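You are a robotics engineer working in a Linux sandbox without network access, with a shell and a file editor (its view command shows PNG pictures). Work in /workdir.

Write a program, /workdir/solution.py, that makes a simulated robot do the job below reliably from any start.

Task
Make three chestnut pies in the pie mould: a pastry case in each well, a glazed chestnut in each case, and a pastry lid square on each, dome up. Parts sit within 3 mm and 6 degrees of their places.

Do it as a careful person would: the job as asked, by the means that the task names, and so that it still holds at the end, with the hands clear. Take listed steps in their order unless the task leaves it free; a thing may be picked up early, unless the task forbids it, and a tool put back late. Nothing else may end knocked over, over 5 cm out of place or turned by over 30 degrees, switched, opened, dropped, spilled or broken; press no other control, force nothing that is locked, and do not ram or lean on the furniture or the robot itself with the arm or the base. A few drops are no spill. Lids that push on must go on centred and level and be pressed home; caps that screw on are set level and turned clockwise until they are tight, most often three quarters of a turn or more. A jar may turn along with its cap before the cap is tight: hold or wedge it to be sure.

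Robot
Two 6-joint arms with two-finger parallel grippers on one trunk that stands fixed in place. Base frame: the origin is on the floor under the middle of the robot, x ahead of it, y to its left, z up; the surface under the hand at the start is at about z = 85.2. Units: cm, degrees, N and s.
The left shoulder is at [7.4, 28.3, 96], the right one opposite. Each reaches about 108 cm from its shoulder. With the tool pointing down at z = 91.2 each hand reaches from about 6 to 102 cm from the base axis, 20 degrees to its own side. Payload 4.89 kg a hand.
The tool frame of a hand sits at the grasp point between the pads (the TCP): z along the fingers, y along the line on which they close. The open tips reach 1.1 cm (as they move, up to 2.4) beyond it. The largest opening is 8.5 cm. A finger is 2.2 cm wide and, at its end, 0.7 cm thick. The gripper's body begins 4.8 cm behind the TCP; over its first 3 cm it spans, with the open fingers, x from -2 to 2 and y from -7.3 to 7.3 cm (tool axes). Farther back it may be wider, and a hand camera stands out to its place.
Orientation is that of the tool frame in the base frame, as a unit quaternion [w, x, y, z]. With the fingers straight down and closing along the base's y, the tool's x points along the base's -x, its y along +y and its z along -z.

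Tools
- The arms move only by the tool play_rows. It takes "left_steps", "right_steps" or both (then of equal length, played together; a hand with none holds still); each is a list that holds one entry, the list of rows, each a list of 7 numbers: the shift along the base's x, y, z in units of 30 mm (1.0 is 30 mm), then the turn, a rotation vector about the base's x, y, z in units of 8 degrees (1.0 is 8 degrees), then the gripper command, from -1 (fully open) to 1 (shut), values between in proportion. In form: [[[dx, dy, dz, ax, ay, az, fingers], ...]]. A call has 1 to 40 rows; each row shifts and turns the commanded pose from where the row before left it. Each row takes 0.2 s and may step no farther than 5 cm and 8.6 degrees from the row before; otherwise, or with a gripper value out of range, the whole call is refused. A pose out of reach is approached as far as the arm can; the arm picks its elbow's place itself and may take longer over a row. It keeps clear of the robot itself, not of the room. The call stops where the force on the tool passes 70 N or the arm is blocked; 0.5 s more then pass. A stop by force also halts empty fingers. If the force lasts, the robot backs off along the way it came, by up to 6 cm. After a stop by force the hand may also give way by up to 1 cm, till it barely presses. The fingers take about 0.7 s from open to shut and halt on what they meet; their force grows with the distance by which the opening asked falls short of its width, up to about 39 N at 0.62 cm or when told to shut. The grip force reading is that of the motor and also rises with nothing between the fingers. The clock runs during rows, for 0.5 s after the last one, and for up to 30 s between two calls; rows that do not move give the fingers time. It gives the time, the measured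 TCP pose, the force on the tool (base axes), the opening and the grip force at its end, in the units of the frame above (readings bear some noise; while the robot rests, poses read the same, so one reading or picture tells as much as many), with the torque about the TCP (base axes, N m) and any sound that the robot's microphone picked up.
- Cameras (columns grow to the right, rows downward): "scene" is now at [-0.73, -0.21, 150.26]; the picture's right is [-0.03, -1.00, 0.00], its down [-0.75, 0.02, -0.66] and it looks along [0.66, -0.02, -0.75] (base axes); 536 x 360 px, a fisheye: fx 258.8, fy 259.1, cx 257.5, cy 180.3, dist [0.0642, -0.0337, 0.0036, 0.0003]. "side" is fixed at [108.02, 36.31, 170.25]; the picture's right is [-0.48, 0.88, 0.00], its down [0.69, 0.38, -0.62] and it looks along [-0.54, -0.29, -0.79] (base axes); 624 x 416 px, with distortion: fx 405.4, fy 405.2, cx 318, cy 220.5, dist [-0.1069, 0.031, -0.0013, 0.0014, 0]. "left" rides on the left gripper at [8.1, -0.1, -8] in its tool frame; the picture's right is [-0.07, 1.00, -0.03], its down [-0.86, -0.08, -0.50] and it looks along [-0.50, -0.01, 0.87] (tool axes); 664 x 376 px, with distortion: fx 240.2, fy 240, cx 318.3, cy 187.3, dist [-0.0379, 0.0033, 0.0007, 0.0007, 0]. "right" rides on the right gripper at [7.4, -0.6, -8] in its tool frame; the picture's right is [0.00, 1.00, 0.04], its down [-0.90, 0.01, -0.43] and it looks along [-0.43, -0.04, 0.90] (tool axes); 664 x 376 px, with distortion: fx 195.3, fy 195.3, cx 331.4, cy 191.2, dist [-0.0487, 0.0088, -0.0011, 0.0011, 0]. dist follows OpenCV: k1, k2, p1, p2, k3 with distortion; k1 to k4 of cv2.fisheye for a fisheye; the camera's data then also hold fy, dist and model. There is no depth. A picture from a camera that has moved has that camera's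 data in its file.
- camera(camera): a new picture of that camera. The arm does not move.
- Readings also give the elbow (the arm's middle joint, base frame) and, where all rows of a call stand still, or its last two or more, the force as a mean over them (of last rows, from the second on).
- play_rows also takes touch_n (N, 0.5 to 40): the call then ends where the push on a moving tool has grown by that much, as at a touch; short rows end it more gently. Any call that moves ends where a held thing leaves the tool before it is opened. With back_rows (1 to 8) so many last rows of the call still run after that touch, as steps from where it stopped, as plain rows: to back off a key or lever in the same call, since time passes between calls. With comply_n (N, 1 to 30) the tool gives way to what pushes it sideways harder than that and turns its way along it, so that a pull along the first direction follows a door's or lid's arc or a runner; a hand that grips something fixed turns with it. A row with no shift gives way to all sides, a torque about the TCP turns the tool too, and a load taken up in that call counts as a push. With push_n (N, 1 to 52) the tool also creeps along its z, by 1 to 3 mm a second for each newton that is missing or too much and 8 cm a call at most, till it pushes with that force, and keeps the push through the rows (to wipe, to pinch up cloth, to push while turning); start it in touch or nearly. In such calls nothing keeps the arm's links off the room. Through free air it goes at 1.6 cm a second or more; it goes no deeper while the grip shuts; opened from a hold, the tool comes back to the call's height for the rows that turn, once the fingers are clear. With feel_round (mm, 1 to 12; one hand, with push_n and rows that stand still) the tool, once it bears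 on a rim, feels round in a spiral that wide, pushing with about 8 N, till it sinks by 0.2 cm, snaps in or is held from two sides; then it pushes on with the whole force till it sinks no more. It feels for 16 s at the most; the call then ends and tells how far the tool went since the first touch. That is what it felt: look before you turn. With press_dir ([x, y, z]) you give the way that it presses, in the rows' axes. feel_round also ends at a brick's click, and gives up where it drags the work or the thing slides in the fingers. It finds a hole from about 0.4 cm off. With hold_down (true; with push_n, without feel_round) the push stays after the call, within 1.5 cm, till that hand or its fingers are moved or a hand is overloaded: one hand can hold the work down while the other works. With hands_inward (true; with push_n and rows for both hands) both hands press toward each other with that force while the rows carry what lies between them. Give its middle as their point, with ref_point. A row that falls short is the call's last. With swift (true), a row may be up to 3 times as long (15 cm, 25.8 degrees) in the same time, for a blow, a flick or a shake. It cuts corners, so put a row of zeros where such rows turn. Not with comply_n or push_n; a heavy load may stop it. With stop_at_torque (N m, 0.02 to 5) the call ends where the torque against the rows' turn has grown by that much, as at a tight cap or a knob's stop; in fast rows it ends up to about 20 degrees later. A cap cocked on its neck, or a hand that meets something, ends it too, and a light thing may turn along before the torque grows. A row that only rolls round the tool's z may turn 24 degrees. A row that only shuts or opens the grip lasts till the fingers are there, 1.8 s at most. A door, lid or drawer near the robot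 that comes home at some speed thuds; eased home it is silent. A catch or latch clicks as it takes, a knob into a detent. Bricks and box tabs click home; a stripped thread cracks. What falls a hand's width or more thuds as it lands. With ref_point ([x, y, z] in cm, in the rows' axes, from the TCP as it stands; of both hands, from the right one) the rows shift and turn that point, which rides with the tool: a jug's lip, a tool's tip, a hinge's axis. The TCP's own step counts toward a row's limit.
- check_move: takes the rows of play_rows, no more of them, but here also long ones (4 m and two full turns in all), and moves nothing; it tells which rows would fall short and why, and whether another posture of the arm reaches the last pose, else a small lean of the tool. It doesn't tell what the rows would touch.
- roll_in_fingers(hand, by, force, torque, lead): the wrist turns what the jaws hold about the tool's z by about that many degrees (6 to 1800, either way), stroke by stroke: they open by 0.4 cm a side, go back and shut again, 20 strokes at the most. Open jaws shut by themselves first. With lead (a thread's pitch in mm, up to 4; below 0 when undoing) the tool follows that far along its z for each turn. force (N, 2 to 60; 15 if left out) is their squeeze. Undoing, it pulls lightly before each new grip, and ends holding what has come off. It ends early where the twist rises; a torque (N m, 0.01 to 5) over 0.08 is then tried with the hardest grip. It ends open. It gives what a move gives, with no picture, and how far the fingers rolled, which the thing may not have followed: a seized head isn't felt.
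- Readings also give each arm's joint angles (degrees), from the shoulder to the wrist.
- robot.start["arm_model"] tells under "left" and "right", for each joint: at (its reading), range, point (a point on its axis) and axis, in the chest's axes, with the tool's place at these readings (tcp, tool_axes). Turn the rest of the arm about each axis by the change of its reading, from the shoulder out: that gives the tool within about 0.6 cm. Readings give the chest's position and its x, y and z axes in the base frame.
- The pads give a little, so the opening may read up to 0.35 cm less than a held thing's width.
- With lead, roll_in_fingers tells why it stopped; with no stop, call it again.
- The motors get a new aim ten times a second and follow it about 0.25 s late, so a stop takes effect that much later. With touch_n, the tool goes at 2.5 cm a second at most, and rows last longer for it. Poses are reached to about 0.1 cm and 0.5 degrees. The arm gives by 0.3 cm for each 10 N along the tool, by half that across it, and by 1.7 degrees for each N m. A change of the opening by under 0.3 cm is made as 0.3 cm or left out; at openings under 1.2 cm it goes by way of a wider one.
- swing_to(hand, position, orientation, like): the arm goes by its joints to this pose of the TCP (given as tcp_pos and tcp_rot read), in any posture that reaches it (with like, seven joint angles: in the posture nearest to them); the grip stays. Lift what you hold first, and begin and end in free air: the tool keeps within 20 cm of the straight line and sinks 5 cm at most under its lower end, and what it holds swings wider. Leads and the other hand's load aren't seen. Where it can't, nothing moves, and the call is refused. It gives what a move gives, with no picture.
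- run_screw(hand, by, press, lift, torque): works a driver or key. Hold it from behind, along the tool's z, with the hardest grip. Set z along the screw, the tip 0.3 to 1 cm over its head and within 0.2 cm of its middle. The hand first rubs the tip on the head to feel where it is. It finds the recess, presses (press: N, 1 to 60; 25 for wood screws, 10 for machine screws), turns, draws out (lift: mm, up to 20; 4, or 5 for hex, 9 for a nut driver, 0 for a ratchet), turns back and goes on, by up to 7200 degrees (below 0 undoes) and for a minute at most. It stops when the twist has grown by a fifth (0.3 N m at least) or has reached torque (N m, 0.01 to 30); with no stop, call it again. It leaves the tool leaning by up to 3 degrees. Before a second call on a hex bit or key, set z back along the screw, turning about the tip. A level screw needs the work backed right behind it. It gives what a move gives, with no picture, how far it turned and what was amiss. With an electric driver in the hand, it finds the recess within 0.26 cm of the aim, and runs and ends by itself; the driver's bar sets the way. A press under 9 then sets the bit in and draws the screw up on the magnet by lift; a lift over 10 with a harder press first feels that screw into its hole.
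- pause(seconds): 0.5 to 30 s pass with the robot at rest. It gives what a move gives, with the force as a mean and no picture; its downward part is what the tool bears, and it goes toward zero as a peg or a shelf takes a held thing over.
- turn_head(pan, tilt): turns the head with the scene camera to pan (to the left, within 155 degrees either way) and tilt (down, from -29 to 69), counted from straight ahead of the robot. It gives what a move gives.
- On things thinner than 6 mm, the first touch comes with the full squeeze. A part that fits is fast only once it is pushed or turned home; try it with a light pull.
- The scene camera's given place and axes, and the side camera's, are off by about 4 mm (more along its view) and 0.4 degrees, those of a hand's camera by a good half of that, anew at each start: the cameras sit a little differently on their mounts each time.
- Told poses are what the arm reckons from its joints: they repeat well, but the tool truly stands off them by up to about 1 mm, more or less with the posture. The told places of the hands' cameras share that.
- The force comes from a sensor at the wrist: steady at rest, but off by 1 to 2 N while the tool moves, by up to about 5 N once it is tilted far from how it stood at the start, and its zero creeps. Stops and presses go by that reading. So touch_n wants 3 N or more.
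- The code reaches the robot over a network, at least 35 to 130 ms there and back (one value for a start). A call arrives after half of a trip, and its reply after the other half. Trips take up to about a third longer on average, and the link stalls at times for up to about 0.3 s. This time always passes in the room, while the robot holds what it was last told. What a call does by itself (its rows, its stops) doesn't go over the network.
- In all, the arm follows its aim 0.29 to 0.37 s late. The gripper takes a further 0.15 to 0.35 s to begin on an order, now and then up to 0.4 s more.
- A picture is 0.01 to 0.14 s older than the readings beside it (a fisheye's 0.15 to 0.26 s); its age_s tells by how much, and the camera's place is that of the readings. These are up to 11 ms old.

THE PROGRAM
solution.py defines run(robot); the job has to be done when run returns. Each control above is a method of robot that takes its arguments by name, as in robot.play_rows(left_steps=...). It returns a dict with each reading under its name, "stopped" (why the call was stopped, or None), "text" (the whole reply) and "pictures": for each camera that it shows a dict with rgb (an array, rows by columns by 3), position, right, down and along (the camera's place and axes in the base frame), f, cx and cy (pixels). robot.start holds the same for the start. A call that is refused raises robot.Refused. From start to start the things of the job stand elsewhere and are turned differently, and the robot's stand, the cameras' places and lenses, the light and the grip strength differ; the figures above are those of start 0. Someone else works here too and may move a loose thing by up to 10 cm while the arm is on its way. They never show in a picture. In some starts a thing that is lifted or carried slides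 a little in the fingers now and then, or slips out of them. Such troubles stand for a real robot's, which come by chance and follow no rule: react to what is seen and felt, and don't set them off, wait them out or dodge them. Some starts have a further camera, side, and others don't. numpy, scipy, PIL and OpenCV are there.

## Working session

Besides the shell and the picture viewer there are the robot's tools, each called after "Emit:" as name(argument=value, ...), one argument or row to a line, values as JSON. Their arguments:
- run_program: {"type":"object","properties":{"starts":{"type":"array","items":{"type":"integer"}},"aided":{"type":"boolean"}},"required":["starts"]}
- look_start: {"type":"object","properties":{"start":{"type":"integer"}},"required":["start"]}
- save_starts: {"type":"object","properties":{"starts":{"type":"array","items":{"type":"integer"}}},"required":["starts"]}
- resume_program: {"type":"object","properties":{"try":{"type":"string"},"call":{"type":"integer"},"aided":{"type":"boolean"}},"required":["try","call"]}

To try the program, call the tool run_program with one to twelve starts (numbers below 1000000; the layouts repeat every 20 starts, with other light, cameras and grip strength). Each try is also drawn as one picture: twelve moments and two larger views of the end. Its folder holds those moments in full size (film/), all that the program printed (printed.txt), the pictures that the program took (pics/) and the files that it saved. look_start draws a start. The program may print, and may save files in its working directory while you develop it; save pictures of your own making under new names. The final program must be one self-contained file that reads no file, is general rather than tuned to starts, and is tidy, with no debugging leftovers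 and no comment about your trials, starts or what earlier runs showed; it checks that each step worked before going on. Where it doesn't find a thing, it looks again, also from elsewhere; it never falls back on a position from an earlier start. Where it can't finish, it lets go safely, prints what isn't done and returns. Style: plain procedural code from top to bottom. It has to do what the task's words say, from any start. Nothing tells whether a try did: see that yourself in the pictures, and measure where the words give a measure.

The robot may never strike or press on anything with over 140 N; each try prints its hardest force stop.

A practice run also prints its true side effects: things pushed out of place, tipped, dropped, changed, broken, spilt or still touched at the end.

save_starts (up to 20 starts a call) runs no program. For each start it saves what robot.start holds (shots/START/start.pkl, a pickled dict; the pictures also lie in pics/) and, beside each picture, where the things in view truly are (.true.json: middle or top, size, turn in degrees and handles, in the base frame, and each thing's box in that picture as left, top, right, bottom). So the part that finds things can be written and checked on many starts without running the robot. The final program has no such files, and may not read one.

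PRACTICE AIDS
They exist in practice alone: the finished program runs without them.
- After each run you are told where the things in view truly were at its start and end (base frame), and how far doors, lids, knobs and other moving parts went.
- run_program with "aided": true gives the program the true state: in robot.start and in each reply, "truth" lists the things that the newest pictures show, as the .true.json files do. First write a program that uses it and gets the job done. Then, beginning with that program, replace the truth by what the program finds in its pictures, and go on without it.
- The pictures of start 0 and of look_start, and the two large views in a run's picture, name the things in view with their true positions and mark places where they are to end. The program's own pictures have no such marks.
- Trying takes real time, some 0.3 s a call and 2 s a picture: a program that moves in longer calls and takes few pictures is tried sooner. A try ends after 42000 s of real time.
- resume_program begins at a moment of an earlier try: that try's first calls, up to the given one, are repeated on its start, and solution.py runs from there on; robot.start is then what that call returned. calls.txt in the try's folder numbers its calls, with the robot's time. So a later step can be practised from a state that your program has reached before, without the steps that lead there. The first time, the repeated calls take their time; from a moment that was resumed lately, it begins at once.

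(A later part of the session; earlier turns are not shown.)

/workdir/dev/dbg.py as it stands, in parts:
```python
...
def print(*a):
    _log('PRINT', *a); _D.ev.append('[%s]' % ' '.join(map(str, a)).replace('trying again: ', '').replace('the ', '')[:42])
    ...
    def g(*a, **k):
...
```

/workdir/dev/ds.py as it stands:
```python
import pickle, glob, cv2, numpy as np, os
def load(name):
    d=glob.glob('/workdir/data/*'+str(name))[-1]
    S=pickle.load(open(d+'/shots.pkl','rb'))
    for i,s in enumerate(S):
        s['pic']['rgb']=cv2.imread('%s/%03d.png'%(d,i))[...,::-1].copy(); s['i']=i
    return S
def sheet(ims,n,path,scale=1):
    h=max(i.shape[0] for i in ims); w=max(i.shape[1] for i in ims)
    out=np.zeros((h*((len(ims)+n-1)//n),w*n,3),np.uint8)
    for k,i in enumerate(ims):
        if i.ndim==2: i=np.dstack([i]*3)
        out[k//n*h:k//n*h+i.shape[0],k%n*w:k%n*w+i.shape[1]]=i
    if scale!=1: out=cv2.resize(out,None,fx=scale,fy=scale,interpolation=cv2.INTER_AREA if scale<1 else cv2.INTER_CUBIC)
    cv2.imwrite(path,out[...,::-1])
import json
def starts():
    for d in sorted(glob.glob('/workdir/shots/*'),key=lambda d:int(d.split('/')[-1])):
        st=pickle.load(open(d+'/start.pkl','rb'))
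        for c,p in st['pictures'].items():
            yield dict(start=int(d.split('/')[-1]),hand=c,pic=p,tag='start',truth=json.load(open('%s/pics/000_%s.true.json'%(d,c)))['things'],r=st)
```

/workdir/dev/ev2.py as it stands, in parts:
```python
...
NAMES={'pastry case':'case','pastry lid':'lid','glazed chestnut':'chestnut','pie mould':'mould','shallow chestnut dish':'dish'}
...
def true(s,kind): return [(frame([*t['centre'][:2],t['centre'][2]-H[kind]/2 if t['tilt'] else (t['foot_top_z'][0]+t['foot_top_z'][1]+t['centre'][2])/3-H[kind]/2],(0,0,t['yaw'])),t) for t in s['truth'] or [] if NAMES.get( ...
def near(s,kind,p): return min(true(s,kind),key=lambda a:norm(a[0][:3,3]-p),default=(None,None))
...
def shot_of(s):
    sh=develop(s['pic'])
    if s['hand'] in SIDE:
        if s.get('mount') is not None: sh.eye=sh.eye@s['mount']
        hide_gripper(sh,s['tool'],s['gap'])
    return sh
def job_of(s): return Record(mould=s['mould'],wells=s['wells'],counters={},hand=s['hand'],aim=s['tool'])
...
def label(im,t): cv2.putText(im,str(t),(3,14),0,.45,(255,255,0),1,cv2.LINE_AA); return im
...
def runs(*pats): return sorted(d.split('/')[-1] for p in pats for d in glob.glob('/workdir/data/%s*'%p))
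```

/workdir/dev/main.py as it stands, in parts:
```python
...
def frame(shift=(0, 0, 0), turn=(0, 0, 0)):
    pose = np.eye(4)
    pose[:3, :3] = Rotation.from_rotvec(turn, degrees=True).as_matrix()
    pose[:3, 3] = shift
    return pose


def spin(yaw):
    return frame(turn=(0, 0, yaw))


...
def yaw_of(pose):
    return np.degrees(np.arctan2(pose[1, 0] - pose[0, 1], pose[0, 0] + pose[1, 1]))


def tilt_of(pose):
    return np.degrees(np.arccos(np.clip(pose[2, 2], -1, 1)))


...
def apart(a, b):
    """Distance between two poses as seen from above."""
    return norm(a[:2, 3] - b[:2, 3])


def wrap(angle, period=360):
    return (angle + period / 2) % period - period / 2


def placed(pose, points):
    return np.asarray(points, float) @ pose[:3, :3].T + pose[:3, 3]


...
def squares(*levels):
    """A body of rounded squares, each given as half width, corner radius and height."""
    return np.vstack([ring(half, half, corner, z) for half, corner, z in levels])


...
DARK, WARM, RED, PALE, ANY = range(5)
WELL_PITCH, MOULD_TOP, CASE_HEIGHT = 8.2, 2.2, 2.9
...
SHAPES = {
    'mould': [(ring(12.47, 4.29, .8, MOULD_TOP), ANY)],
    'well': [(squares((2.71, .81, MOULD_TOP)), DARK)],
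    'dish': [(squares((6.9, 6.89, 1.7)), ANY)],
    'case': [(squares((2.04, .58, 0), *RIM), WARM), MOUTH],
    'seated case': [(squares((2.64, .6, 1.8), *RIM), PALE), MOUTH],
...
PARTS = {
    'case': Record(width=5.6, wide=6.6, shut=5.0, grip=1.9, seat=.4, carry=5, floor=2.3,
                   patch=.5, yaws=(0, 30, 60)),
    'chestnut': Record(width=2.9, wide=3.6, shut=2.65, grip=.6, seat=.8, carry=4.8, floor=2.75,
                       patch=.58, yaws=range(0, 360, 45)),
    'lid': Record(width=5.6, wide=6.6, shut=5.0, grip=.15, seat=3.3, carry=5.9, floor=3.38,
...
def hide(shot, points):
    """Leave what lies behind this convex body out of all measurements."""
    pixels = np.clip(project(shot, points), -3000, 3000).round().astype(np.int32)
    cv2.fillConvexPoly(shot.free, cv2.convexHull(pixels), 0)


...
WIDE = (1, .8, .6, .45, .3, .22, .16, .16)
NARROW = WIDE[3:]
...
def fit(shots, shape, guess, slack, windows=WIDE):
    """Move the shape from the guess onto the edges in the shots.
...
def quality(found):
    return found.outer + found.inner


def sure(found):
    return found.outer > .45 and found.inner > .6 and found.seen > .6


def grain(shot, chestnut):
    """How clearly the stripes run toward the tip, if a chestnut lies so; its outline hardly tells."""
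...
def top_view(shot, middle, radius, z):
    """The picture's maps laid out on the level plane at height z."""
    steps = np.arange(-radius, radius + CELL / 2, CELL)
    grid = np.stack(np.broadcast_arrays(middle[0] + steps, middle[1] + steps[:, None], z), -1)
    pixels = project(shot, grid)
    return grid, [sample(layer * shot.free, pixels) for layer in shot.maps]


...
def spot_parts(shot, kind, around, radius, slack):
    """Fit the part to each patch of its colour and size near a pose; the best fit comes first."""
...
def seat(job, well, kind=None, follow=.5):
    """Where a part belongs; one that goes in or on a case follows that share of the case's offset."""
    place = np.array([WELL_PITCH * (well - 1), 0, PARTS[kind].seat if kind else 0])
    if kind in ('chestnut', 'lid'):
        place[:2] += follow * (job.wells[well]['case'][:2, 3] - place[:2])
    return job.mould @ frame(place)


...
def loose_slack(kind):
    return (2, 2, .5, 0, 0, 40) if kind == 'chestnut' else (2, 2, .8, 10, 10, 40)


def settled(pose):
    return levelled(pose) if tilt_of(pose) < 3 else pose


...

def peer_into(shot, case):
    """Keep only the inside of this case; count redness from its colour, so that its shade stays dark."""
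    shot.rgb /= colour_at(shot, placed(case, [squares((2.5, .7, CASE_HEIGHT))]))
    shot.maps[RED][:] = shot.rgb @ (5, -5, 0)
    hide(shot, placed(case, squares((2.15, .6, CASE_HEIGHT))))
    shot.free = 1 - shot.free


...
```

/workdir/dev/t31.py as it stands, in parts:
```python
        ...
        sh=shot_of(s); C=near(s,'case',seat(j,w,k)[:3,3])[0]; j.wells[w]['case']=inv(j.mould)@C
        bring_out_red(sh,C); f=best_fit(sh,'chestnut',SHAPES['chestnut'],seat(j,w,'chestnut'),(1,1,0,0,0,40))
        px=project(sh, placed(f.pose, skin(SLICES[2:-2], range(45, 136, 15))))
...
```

```bash
cd /workdir/dev; python - <<'E'
s=open('main.py').read()
s=s.replace('''def peer_into(shot, case):
    """Keep only the inside of this case; count redness from its colour, so that its shade stays dark."""
''','''def bring_out_red(shot, case):
    """Count colours from that of this case, and redness in a way that keeps its shaded inside dark."""
''')
s=s.replace("""    hide(shot, placed(case, squares((2.15, .6, CASE_HEIGHT))))
    shot.free = 1 - shot.free
""","").replace("peer_into","bring_out_red")
open('main.py','w').write(s)
E
cat > t33.py <<'E'
# chestnut in case: variants
from ev2 import *; import sys, collections
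E=collections.defaultdict(list)
for n in runs(*sys.argv[1:]):
    c=0
    for s in load(n):
        if s['tag']!='inspect': continue
        j=job_of(s); p=placed(s['tool'],(4,0,9)); w=min(range(3),key=lambda w:norm(seat(j,w)[:3,3]-p))
        if len(j.wells[w])!=1: continue
        k='chestnut'; T,t=near(s,k,seat(j,w,k)[:3,3]); c+=1
        if t is None or t['tilt'] or apart(T,seat(j,w))>1 or c>16: continue
        sh=shot_of(s); C=near(s,'case',T[:3,3])[0]
        case=fit([sh], SHAPES['seated case'], j.mould @ j.wells[w]['case'], (1,1,0,0,0,40), NARROW).pose
        bring_out_red(sh,case); S=seat(j,w,k); shape=SHAPES[k]
        def note(name,P):
            e=(P-case-T+C)[:3,3]; E[name].append([norm(e[:2]),*(s['tool'][:3,:3].T@e)[:2],abs(wrap(yaw_of(P)-yaw_of(T)))>40,apart(T,C)])
        def best(g,slack,win): return max((fit([sh],shape,g@spin(y),slack,win) for y in range(0,360,45)),key=lambda f:quality(f)+2*grain(sh,f.pose)).pose
        note('now',best(S,(1,1,0,0,0,40),WIDE))
        grid,maps=top_view(sh,S[:3,3],2.25,S[2,3]+.9)
        lo,hi=np.percentile(maps[RED],(50,92)); m=np.clip((maps[RED]-lo)/(hi-lo)*3-.8,0,1)
        G=frame([*np.average(grid[...,:2].reshape(-1,2),0,m.ravel()),S[2,3]]); note('centroid',G)
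        note('c+narrow',best(G,(.3,.3,0,0,0,40),NARROW))
        note('c+tight',best(G,(.1,.1,0,0,0,40),(.3,.25,.22,.16,.16)))
        note('c+tighter',best(G,(.04,.04,0,0,0,40),(.3,.25,.22,.2,.2)))
for k,A in E.items():
    A=np.array(A); B=A[A[:,4]<.33]; print(k,len(A),'rms %.3f'%np.sqrt((A[:,0]**2).mean()),np.percentile(A[:,0],(95,100)),A[:,1:4].mean(0),'| centred',len(B),'rms %.3f'%np.sqrt((B[:,0]**2).mean()),np.percentile(B[:,0],(95,100)))
E
python t33.py 024 026 027
```

```text
now 200 rms 0.089 [0.15 0.46] [-0.03  0.    0.01] | centred 148 rms 0.081 [0.15 0.19]
centroid 200 rms 0.165 [0.27 0.36] [-0.06 -0.01  0.96] | centred 148 rms 0.164 [0.27 0.33]
c+narrow 200 rms 0.080 [0.13 0.32] [-0.02  0.01  0.01] | centred 148 rms 0.074 [0.13 0.18]
c+tight 200 rms 0.101 [0.22 0.32] [-0.03 -0.    0.08] | centred 148 rms 0.097 [0.21 0.28]
c+tighter 200 rms 0.146 [0.26 0.34] [-0.06 -0.01  0.27] | centred 148 rms 0.147 [0.26 0.31]
```

```bash
cd /workdir/dev; cat t14.py; cat > t34.py <<'E'
# loose parts in 'bring' and 'pick' pictures against truth
from ev2 import *; import sys, collections
E=collections.defaultdict(list); miss=collections.Counter()
for n in runs(*sys.argv[1:]):
    S=load(n); c=0
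    for a,s in enumerate(S):
        if s['tag']!='bring' or S[a+1]['tag']!='pick': continue
        sh=shot_of(s); cl=shot_of(S[a+1]); z=s['mould'][2,3]; M=true(s,'mould'); p=S[a+1]['tool'][:3,3]
        dz=z-M[0][0][2,3] if M else 0
        k,(T,t)=min(((k,near(S[a+1],k,p)) for k in PARTS if true(S[a+1],k)),key=lambda x:norm(x[1][0][:2,3]-p[:2]))
        if k=='chestnut' or t['tilt']: continue
        Fs=[f for f in spot_parts(sh,k,frame([*p[:2],z+.5]),5,loose_slack(k)) if apart(f.pose,T)<2]
        if not Fs or not sure(Fs[0]): print('missed',n,a,k,[(f.outer,f.inner) for f in Fs]); continue
        f=fit([sh,cl],SHAPES[k],settled(Fs[0].pose),loose_slack(k)); g=fit([cl],SHAPES[k],f.pose,np.zeros(6),[.25])
        e=(f.pose-T)[:3,3]; E[k].append([*(S[a+1]['tool'][:3,:3].T@e)[:2],e[2]-dz,tilt_of(f.pose),Fs[0].outer,Fs[0].inner,g.outer,g.inner])
for k,A in E.items():
    A=np.array(A); print(k,len(A),'\n mean',A.mean(0),'\n sd',A.std(0),'\n min',A.min(0),'\n max',A.max(0))
E
python t34.py 024 026 027; timeout 400 python t14.py | tail -12
```

```text
from ev2 import *; import collections, sys
R=collections.defaultdict(list)
for s in starts():
    if s['hand']!='scene': continue
    M=true(s,'mould')[0][0]; sh=develop(s['pic']); j=Record(mould=frame((60,10,85.2)),wells=[{},{},{}])
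    f=spot_mould(sh,mould_shape(j),j.mould,50,(2,2,1,0,0,10))
    if f is None or apart(f.pose,M)>3: print('mould miss',s['start'],f and (F(f.pose),f.outer,f.inner)); continue
    R['mould'].append((f.outer,f.inner,apart(f.pose,M),f.pose[2,3]-M[2,3]))
    for kind in PARTS:
        D=spot_parts(sh,kind,frame((58,10,f.pose[2,3]+.5)),58,(2,2,0,0,0,40))
        for g in D:
            d,k=min((apart(g.pose,T),k) for k in PARTS for T,_ in true(s,k)); R[str((kind,k if d<3.5 else 'none'))].append((g.outer,g.inner,g.pose[0,3],g.pose[1,3]))
        for T,_ in true(s,kind):
            if not any(apart(g.pose,T)<3 and g.outer>.33 and (g.inner if kind=='case' else g.outer-.2)>.2 for g in D): print('miss',s['start'],kind,end='; ')
print()
for k,v in sorted(R.items()): print(k,len(v),*np.percentile(v,[0,10,50,90,100],axis=0).T)
missed 027_start304 14 case []
case 46 
 mean [ 0.   -0.    0.03  0.33  0.96  0.92  0.95  0.94] 
 sd [0.06 0.05 0.03 0.18 0.06 0.07 0.06 0.05] 
 min [-0.08 -0.12 -0.03  0.05  0.67  0.74  0.72  0.78] 
 max [0.16 0.09 0.1  0.74 1.   0.99 1.   1.  ]
lid 39 
 mean [ 0.04 -0.02  0.08  0.45  0.98  0.97  0.96  0.99] 
 sd [0.05 0.04 0.04 0.15 0.04 0.01 0.05 0.01] 
 min [-0.05 -0.1  -0.01  0.11  0.75  0.94  0.74  0.97] 
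 max [0.21 0.08 0.18 0.82 1.   0.99 1.   1.  ]
miss 6 case; miss 18 lid; miss 26 case; miss 26 case; 
('case', 'case') 76 [0.39 0.56 0.73 0.85 0.95] [0.27 0.55 0.76 0.87 0.96] [35.07 40.53 64.96 82.2  87.58] [-36.5  -31.3   15.98  36.92  56.43]
('case', 'chestnut') 13 [0.   0.   0.02 0.11 0.41] [0.31 0.32 0.4  0.53 0.55] [38.18 42.65 51.1  59.82 73.34] [-11.74   2.28   8.75  15.63  26.07]
('case', 'lid') 76 [0.31 0.46 0.6  0.67 0.71] [0.   0.06 0.16 0.31 0.54] [29.69 38.36 53.26 79.84 86.6 ] [-35.75 -24.53   1.62  21.84  45.43]
('case', 'none') 68 [0.05 0.09 0.22 0.34 0.55] [0.   0.13 0.26 0.39 0.57] [ 15.01  16.96  45.84  89.41 114.37] [-47.69 -41.46  -8.31  27.61  49.38]
('chestnut', 'chestnut') 78 [0.7  0.87 0.93 0.97 0.98] [0.7  0.87 0.93 0.97 0.98] [29.26 37.55 51.24 68.03 75.27] [-16.75 -11.01   4.72  22.79  37.49]
('chestnut', 'none') 6 [0.25 0.34 0.5  0.54 0.54] [0.25 0.34 0.5  0.54 0.54] [ 15.48  15.6   45.66  90.45 112.37] [-42.9  -34.14  -8.56   2.96   7.05]
('lid', 'case') 70 [0.18 0.44 0.6  0.77 0.87] [0.05 0.12 0.2  0.27 0.33] [36.09 40.27 64.81 81.98 90.17] [-37.02 -24.43  16.82  39.42  58.15]
('lid', 'chestnut') 15 [0.   0.02 0.1  0.24 0.34] [0.14 0.18 0.25 0.28 0.38] [39.01 43.88 51.69 60.04 74.53] [-11.52   2.55   9.48  16.19  26.79]
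('lid', 'lid') 77 [0.72 0.85 0.95 0.98 0.99] [0.   0.06 0.18 0.34 0.45] [30.75 39.63 54.65 83.33 89.93] [-36.88 -25.52   1.25  22.65  47.01]
('lid', 'none') 74 [0.02 0.19 0.3  0.65 0.87] [0.01 0.03 0.1  0.27 0.34] [ 15.32  17.42  47.2   90.14 116.22] [-47.84 -40.35  -8.07  28.81  50.65]
mould 26 [0.65 0.74 0.93 0.97 0.98] [0.82 0.94 0.96 0.98 0.98] [0.12 0.2  0.73 1.18 1.64] [-0.61 -0.47  0.16  0.49  0.57]
```

```bash
cd /workdir; ls runs | tail -12; for n in 306 310 312; do echo == $n; grep -n -B6 -A5 "left the tool" runs/027_start$n/log.txt | cut -c1-190; wc -l runs/027_start$n/calls.txt; done; grep -h "left the tool" runs/0*/log.txt | cut -c1-200 | wc -l
```

```text
026_start205
026_start208
027_start302
027_start304
027_start306
027_start307
027_start309
027_start310
027_start311
027_start312
027_start313
027_start317
== 306
279-494 PICK  lid way(left c1 <33.92 8.63 84.95 y21.4 t0.0> q270 lean0 w0) 
280-497   pic 64 pick
281-500    grip 6.60 6.65 0.1 [-0.1, 0.1, -0.2] <33.93 8.65 90.76 y-68.9 t0.2> err [ 0.01  0.02 -0.  ]
282-507    grip 5.00 5.11 2.0 [0.2, 0.1, 0.6] <33.93 8.65 87.15 y-68.9 t0.4> err [-0.03  0.01  0.02]
283-507    pick  -> True
284-507 PLACE  lid way(left c1 <33.92 8.63 84.95 y21.4 t0.0> q270 lean0 w0)
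285:512    STOP stopped in row 16 (left hand): the held thing left the tool; the comma [-0.2, 0.3, -0.6] <51.55 34.79 92.32 y-17.9 t0.3> 5.04 0.0
286-515    grip 5.00 5.04 0.1 [-0.1, -0.2, -0.2] <54.80 39.58 92.37 y-8.6 t0.3> err [0.01 0.05 0.02]
287-515 PUT_BACK  lid
288-517    grip 5.00 5.04 0.0 [-0.2, -0.2, -0.4] <54.80 39.58 92.36 y-8.6 t0.3> err [0.01 0.05 0.01]
289-517    place  -> False
290-517 BRING  lid [(18 9 0.29), (18 3 0.40), (52 35 2.00)]
484 runs/027_start306/calls.txt
== 310
58-111 PICK  case way(left c1 <82.22 24.00 85.21 y27.7 t0.0> q0 lean0 w0) 
59-114   pic 15 pick
60-117    grip 6.60 6.64 0.1 [-0.6, 0.0, -0.7] <82.26 23.99 91.79 y28.1 t0.1> err [ 0.04 -0.01 -0.04]
61-123    grip 5.00 5.13 3.0 [-0.4, -0.5, 1.1] <82.21 24.06 89.33 y27.7 t0.1> err [0.03 0.03 0.04]
62-123    pick  -> True
63-123 PLACE  case way(left c1 <82.22 24.00 85.21 y27.7 t0.0> q0 lean0 w0)
64:130    STOP stopped in row 23 (left hand): the held thing left the tool; the comma [-0.2, -0.4, -0.7] <59.00 -17.18 94.27 y-25.7 t0.3> 4.99 0.0
65-133    grip 5.00 4.99 0.1 [-0.1, 0.2, -0.2] <58.62 -18.11 94.27 y-27.3 t0.2> err [ 0.06  0.02 -0.  ]
66-133 PUT_BACK  case
67-135    grip 5.00 4.99 0.0 [0.1, 0.1, -0.5] <58.62 -18.11 94.27 y-27.3 t0.2> err [ 0.06  0.02 -0.  ]
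68-135    place  -> False
69-135 BRING  case [(81 6 0.27), (59 -17 2.00)]
--
255-468 PICK  lid way(left c1 <80.80 4.87 86.01 y64.9 t0.0> q270 lean0 w0) 
256-471   pic 56 pick
257-473    grip 6.60 6.61 0.0 [-0.4, -0.8, 0.1] <80.78 4.88 91.82 y-25.3 t0.2> err [-0.02  0.01 -0.01]
258-480    grip 5.00 5.08 3.1 [-0.3, -0.6, 2.3] <80.82 4.85 88.24 y-24.8 t0.3> err [0.02 0.01 0.09]
259-480    pick  -> True
260-480 PLACE  lid way(left c1 <80.80 4.87 86.01 y64.9 t0.0> q270 lean0 w0)
261:484    STOP stopped in row 7 (left hand): the held thing left the tool; the comman [-0.5, 0.0, -0.6] <73.15 -2.96 93.42 y-25.8 t0.6> 4.99 0.0
262-489    grip 5.00 4.99 0.0 [-0.2, 0.0, -1.4] <58.52 -18.15 93.40 y-27.2 t0.2> err [-0.03 -0.01 -0.02]
263-489 PUT_BACK  lid
264-490    grip 5.00 4.99 0.1 [-0.1, 0.1, -1.2] <58.52 -18.15 93.40 y-27.2 t0.2> err [-0.03 -0.01 -0.02]
265-490    place  -> False
266-490 BRING  lid [(73 -3 1.00)]
--
301-554 PICK  lid way(left c2 <77.29 1.20 85.83 y64.5 t9.4> q0 lean0 w0) 
302-560   pic 66 pick
303-562    grip 6.60 6.64 0.0 [-0.4, -0.6, -0.4] <76.99 0.92 91.82 y64.7 t9.3> err [-0.04 -0.01 -0.01]
304-569    grip 5.00 5.13 2.7 [-0.5, -0.7, 1.9] <77.04 0.92 88.06 y64.2 t9.2> err [-0.03 -0.01  0.05]
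305-569    pick  -> True
306-569 PLACE  lid way(left c2 <77.29 1.20 85.83 y64.5 t9.4> q0 lean0 w0)
307:574    STOP stopped in row 14 (left hand): the held thing left the tool; the comma [0.4, 0.3, -0.2] <62.91 -13.63 93.42 y-5.7 t2.0> 5.05 0.1
308-577    grip 5.00 5.05 0.1 [-0.2, -0.2, -0.3] <58.59 -18.14 93.40 y-27.2 t0.2> err [ 0.05 -0.01 -0.02]
309-577 PUT_BACK  lid
310-579    grip 5.00 5.05 0.1 [0.4, -0.2, -0.1] <58.59 -18.14 93.40 y-27.2 t0.2> err [ 0.05 -0.01 -0.02]
311-579    place  -> False
312-579 BRING  lid [(63 -14 2.00)]
440 runs/027_start310/calls.txt
== 312
186-302 PICK  lid way(left c0 <55.69 46.25 84.92 y49.8 t0.0> q0 lean0 w1) 
187-306   pic 42 pick
188-308    grip 6.60 6.64 0.1 [-0.5, -0.2, 0.1] <55.67 46.27 90.84 y49.7 t0.1> err [-0.02  0.02  0.06]
189-314    grip 5.00 5.13 2.2 [0.0, 0.2, 1.9] <55.69 46.29 87.17 y49.7 t0.1> err [-0.01  0.04  0.02]
190-314    pick  -> True
191-314 PLACE  lid way(left c0 <55.69 46.25 84.92 y49.8 t0.0> q0 lean0 w1)
192:319    STOP stopped in row 8 (left hand): the held thing left the tool; the comman [-0.2, 0.4, -0.4] <55.22 31.16 92.37 y7.7 t0.2> 5.04 0.1
193-322    grip 5.00 5.04 0.0 [0.2, 0.4, 0.0] <55.00 26.46 92.38 y-5.6 t0.3> err [-0.03  0.01  0.01]
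194-322 PUT_BACK  lid
195-323    grip 5.00 5.04 0.0 [-0.1, 0.2, 0.2] <55.00 26.46 92.38 y-5.6 t0.3> err [-0.03  0.01  0.01]
196-323    place  -> False
197-323 BRING  lid [(37 2 0.79), (54 4 0.78), (91 -14 0.27), (55 31 2.00)]
363 runs/027_start312/calls.txt
27
```

```bash
cd /workdir/dev; python - <<'E'
from ev2 import *
ims=[]
for s in starts():
    if s['hand']=='scene' and s['start']<20:
        ims.append(label(cv2.resize(s['pic']['rgb'][20:330,60:476],None,fx=.62,fy=.62,interpolation=cv2.INTER_AREA),s['start']))
        P={k:[T[:2,3].round().astype(int).tolist() for T,_ in true(s,k)] for k in ('case','lid','mould','dish')}
        print(s['start'],P['case'],P['lid'],P['mould'],P['dish'],sorted({t['name'] for t in s['truth']}-set(NAMES)))
sheet(ims,5,'/workdir/v/all.png')
E
```

```text
0 [[80, 35], [61, 16], [36, -1]] [[77, 16], [39, -9], [41, -18]] [[62, -3]] [[49, 12]] ['blue board', 'green board', 'large pan support', 'small pan support']
1 [[74, 30], [87, 23], [82, 14]] [[76, 22], [55, -26], [89, 11]] [[71, -10]] [[58, 5]] ['blue board', 'green board', 'large pan support', 'small pan support']
2 [[57, 32], [68, 30], [36, -10]] [[73, 22], [44, -12], [52, -20]] [[60, -2]] [[48, 15]] ['blue board', 'green board', 'kitchen scale', 'scale power button', 'scale tare button']
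3 [[70, 28], [53, -21], [83, 15]] [[47, -14], [65, 22], [41, -6]] [[69, -6]] [[54, -1]] ['blue board', 'green board']
4 [[61, 27], [76, 29], [73, 13]] [[30, -12], [37, -16], [45, -24]] [[61, -6]] [[50, 4]] ['blue board', 'green board', 'small pan support']
5 [[44, 10], [47, 22], [59, -24]] [[42, -21], [51, -22], [56, 21]] [[59, -3]] [[39, -2]] ['blue board', 'green board', 'kitchen scale', 'scale power button', 'small pan support']
6 [[26, 55], [38, 56], [49, 56]] [[34, 9], [43, 8], [54, 7]] [[54, 31]] [[32, 37]] ['blue board', 'green board', 'kitchen scale', 'scale power button', 'scale tare button']
7 [[38, 17], [52, 28], [64, -28]] [[47, -25], [56, -27], [61, 16]] [[62, -6]] [[48, -14]] ['blue board', 'green board', 'kitchen scale', 'scale power button', 'small pan support']
8 [[63, 33], [57, 22], [42, -16]] [[67, 28], [74, 24], [78, 15]] [[62, 1]] [[45, 12]] ['blue board', 'green board', 'scale power button']
9 [[64, 14], [83, 15], [75, 18]] [[52, -23], [46, -16], [88, 9]] [[66, -12]] [[54, 3]] ['blue board', 'green board']
10 [[82, 24], [59, 9], [34, -13]] [[44, -26], [38, -21], [81, 5]] [[62, -11]] [[46, -6]] ['blue board', 'green board']
11 [[62, -18], [42, 16], [63, 26]] [[43, -18], [54, -19], [46, 31]] [[61, 5]] [[40, 4]] ['blue board', 'green board', 'kitchen scale', 'scale power button', 'scale tare button']
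12 [[42, 38], [48, 50], [45, 6]] [[37, 2], [56, 46], [54, 4]] [[55, 26]] [[41, 21]] ['blue board', 'green board', 'kitchen scale', 'scale power button']
13 [[36, -13], [82, 26], [75, 10]] [[83, 8], [43, -17], [49, -24]] [[65, -8]] [[59, 8]] ['blue board', 'green board', 'small pan support']
14 [[74, -20], [56, 23], [63, 29]] [[59, -26], [66, -25], [46, 24]] [[72, 1]] [[57, 4]] ['blue board', 'green board', 'kitchen scale', 'scale power button', 'scale tare button']
15 [[55, 16], [79, 26], [39, -22]] [[80, 0], [47, -25], [53, -32]] [[66, -14]] [[48, 1]] ['blue board', 'green board']
16 [[75, 41], [66, 34], [52, -20]] [[40, -3], [44, -12], [70, 22]] [[67, -1]] [[49, 12]] ['blue board', 'green board']
17 [[79, 23], [69, 6], [85, 1]] [[44, -15], [50, -22], [58, -27]] [[69, -11]] [[52, -4]] ['blue board', 'green board']
18 [[55, 54], [46, 41], [50, 4]] [[42, 4], [35, 59], [61, 2]] [[60, 30]] [[42, 22]] ['blue board', 'green board', 'kitchen scale', 'scale power button', 'scale tare button']
19 [[75, -36], [68, 4], [67, -36]] [[71, 12], [81, 12], [86, -37]] [[84, -9]] [[70, -11]] ['blue board', 'green board']
```

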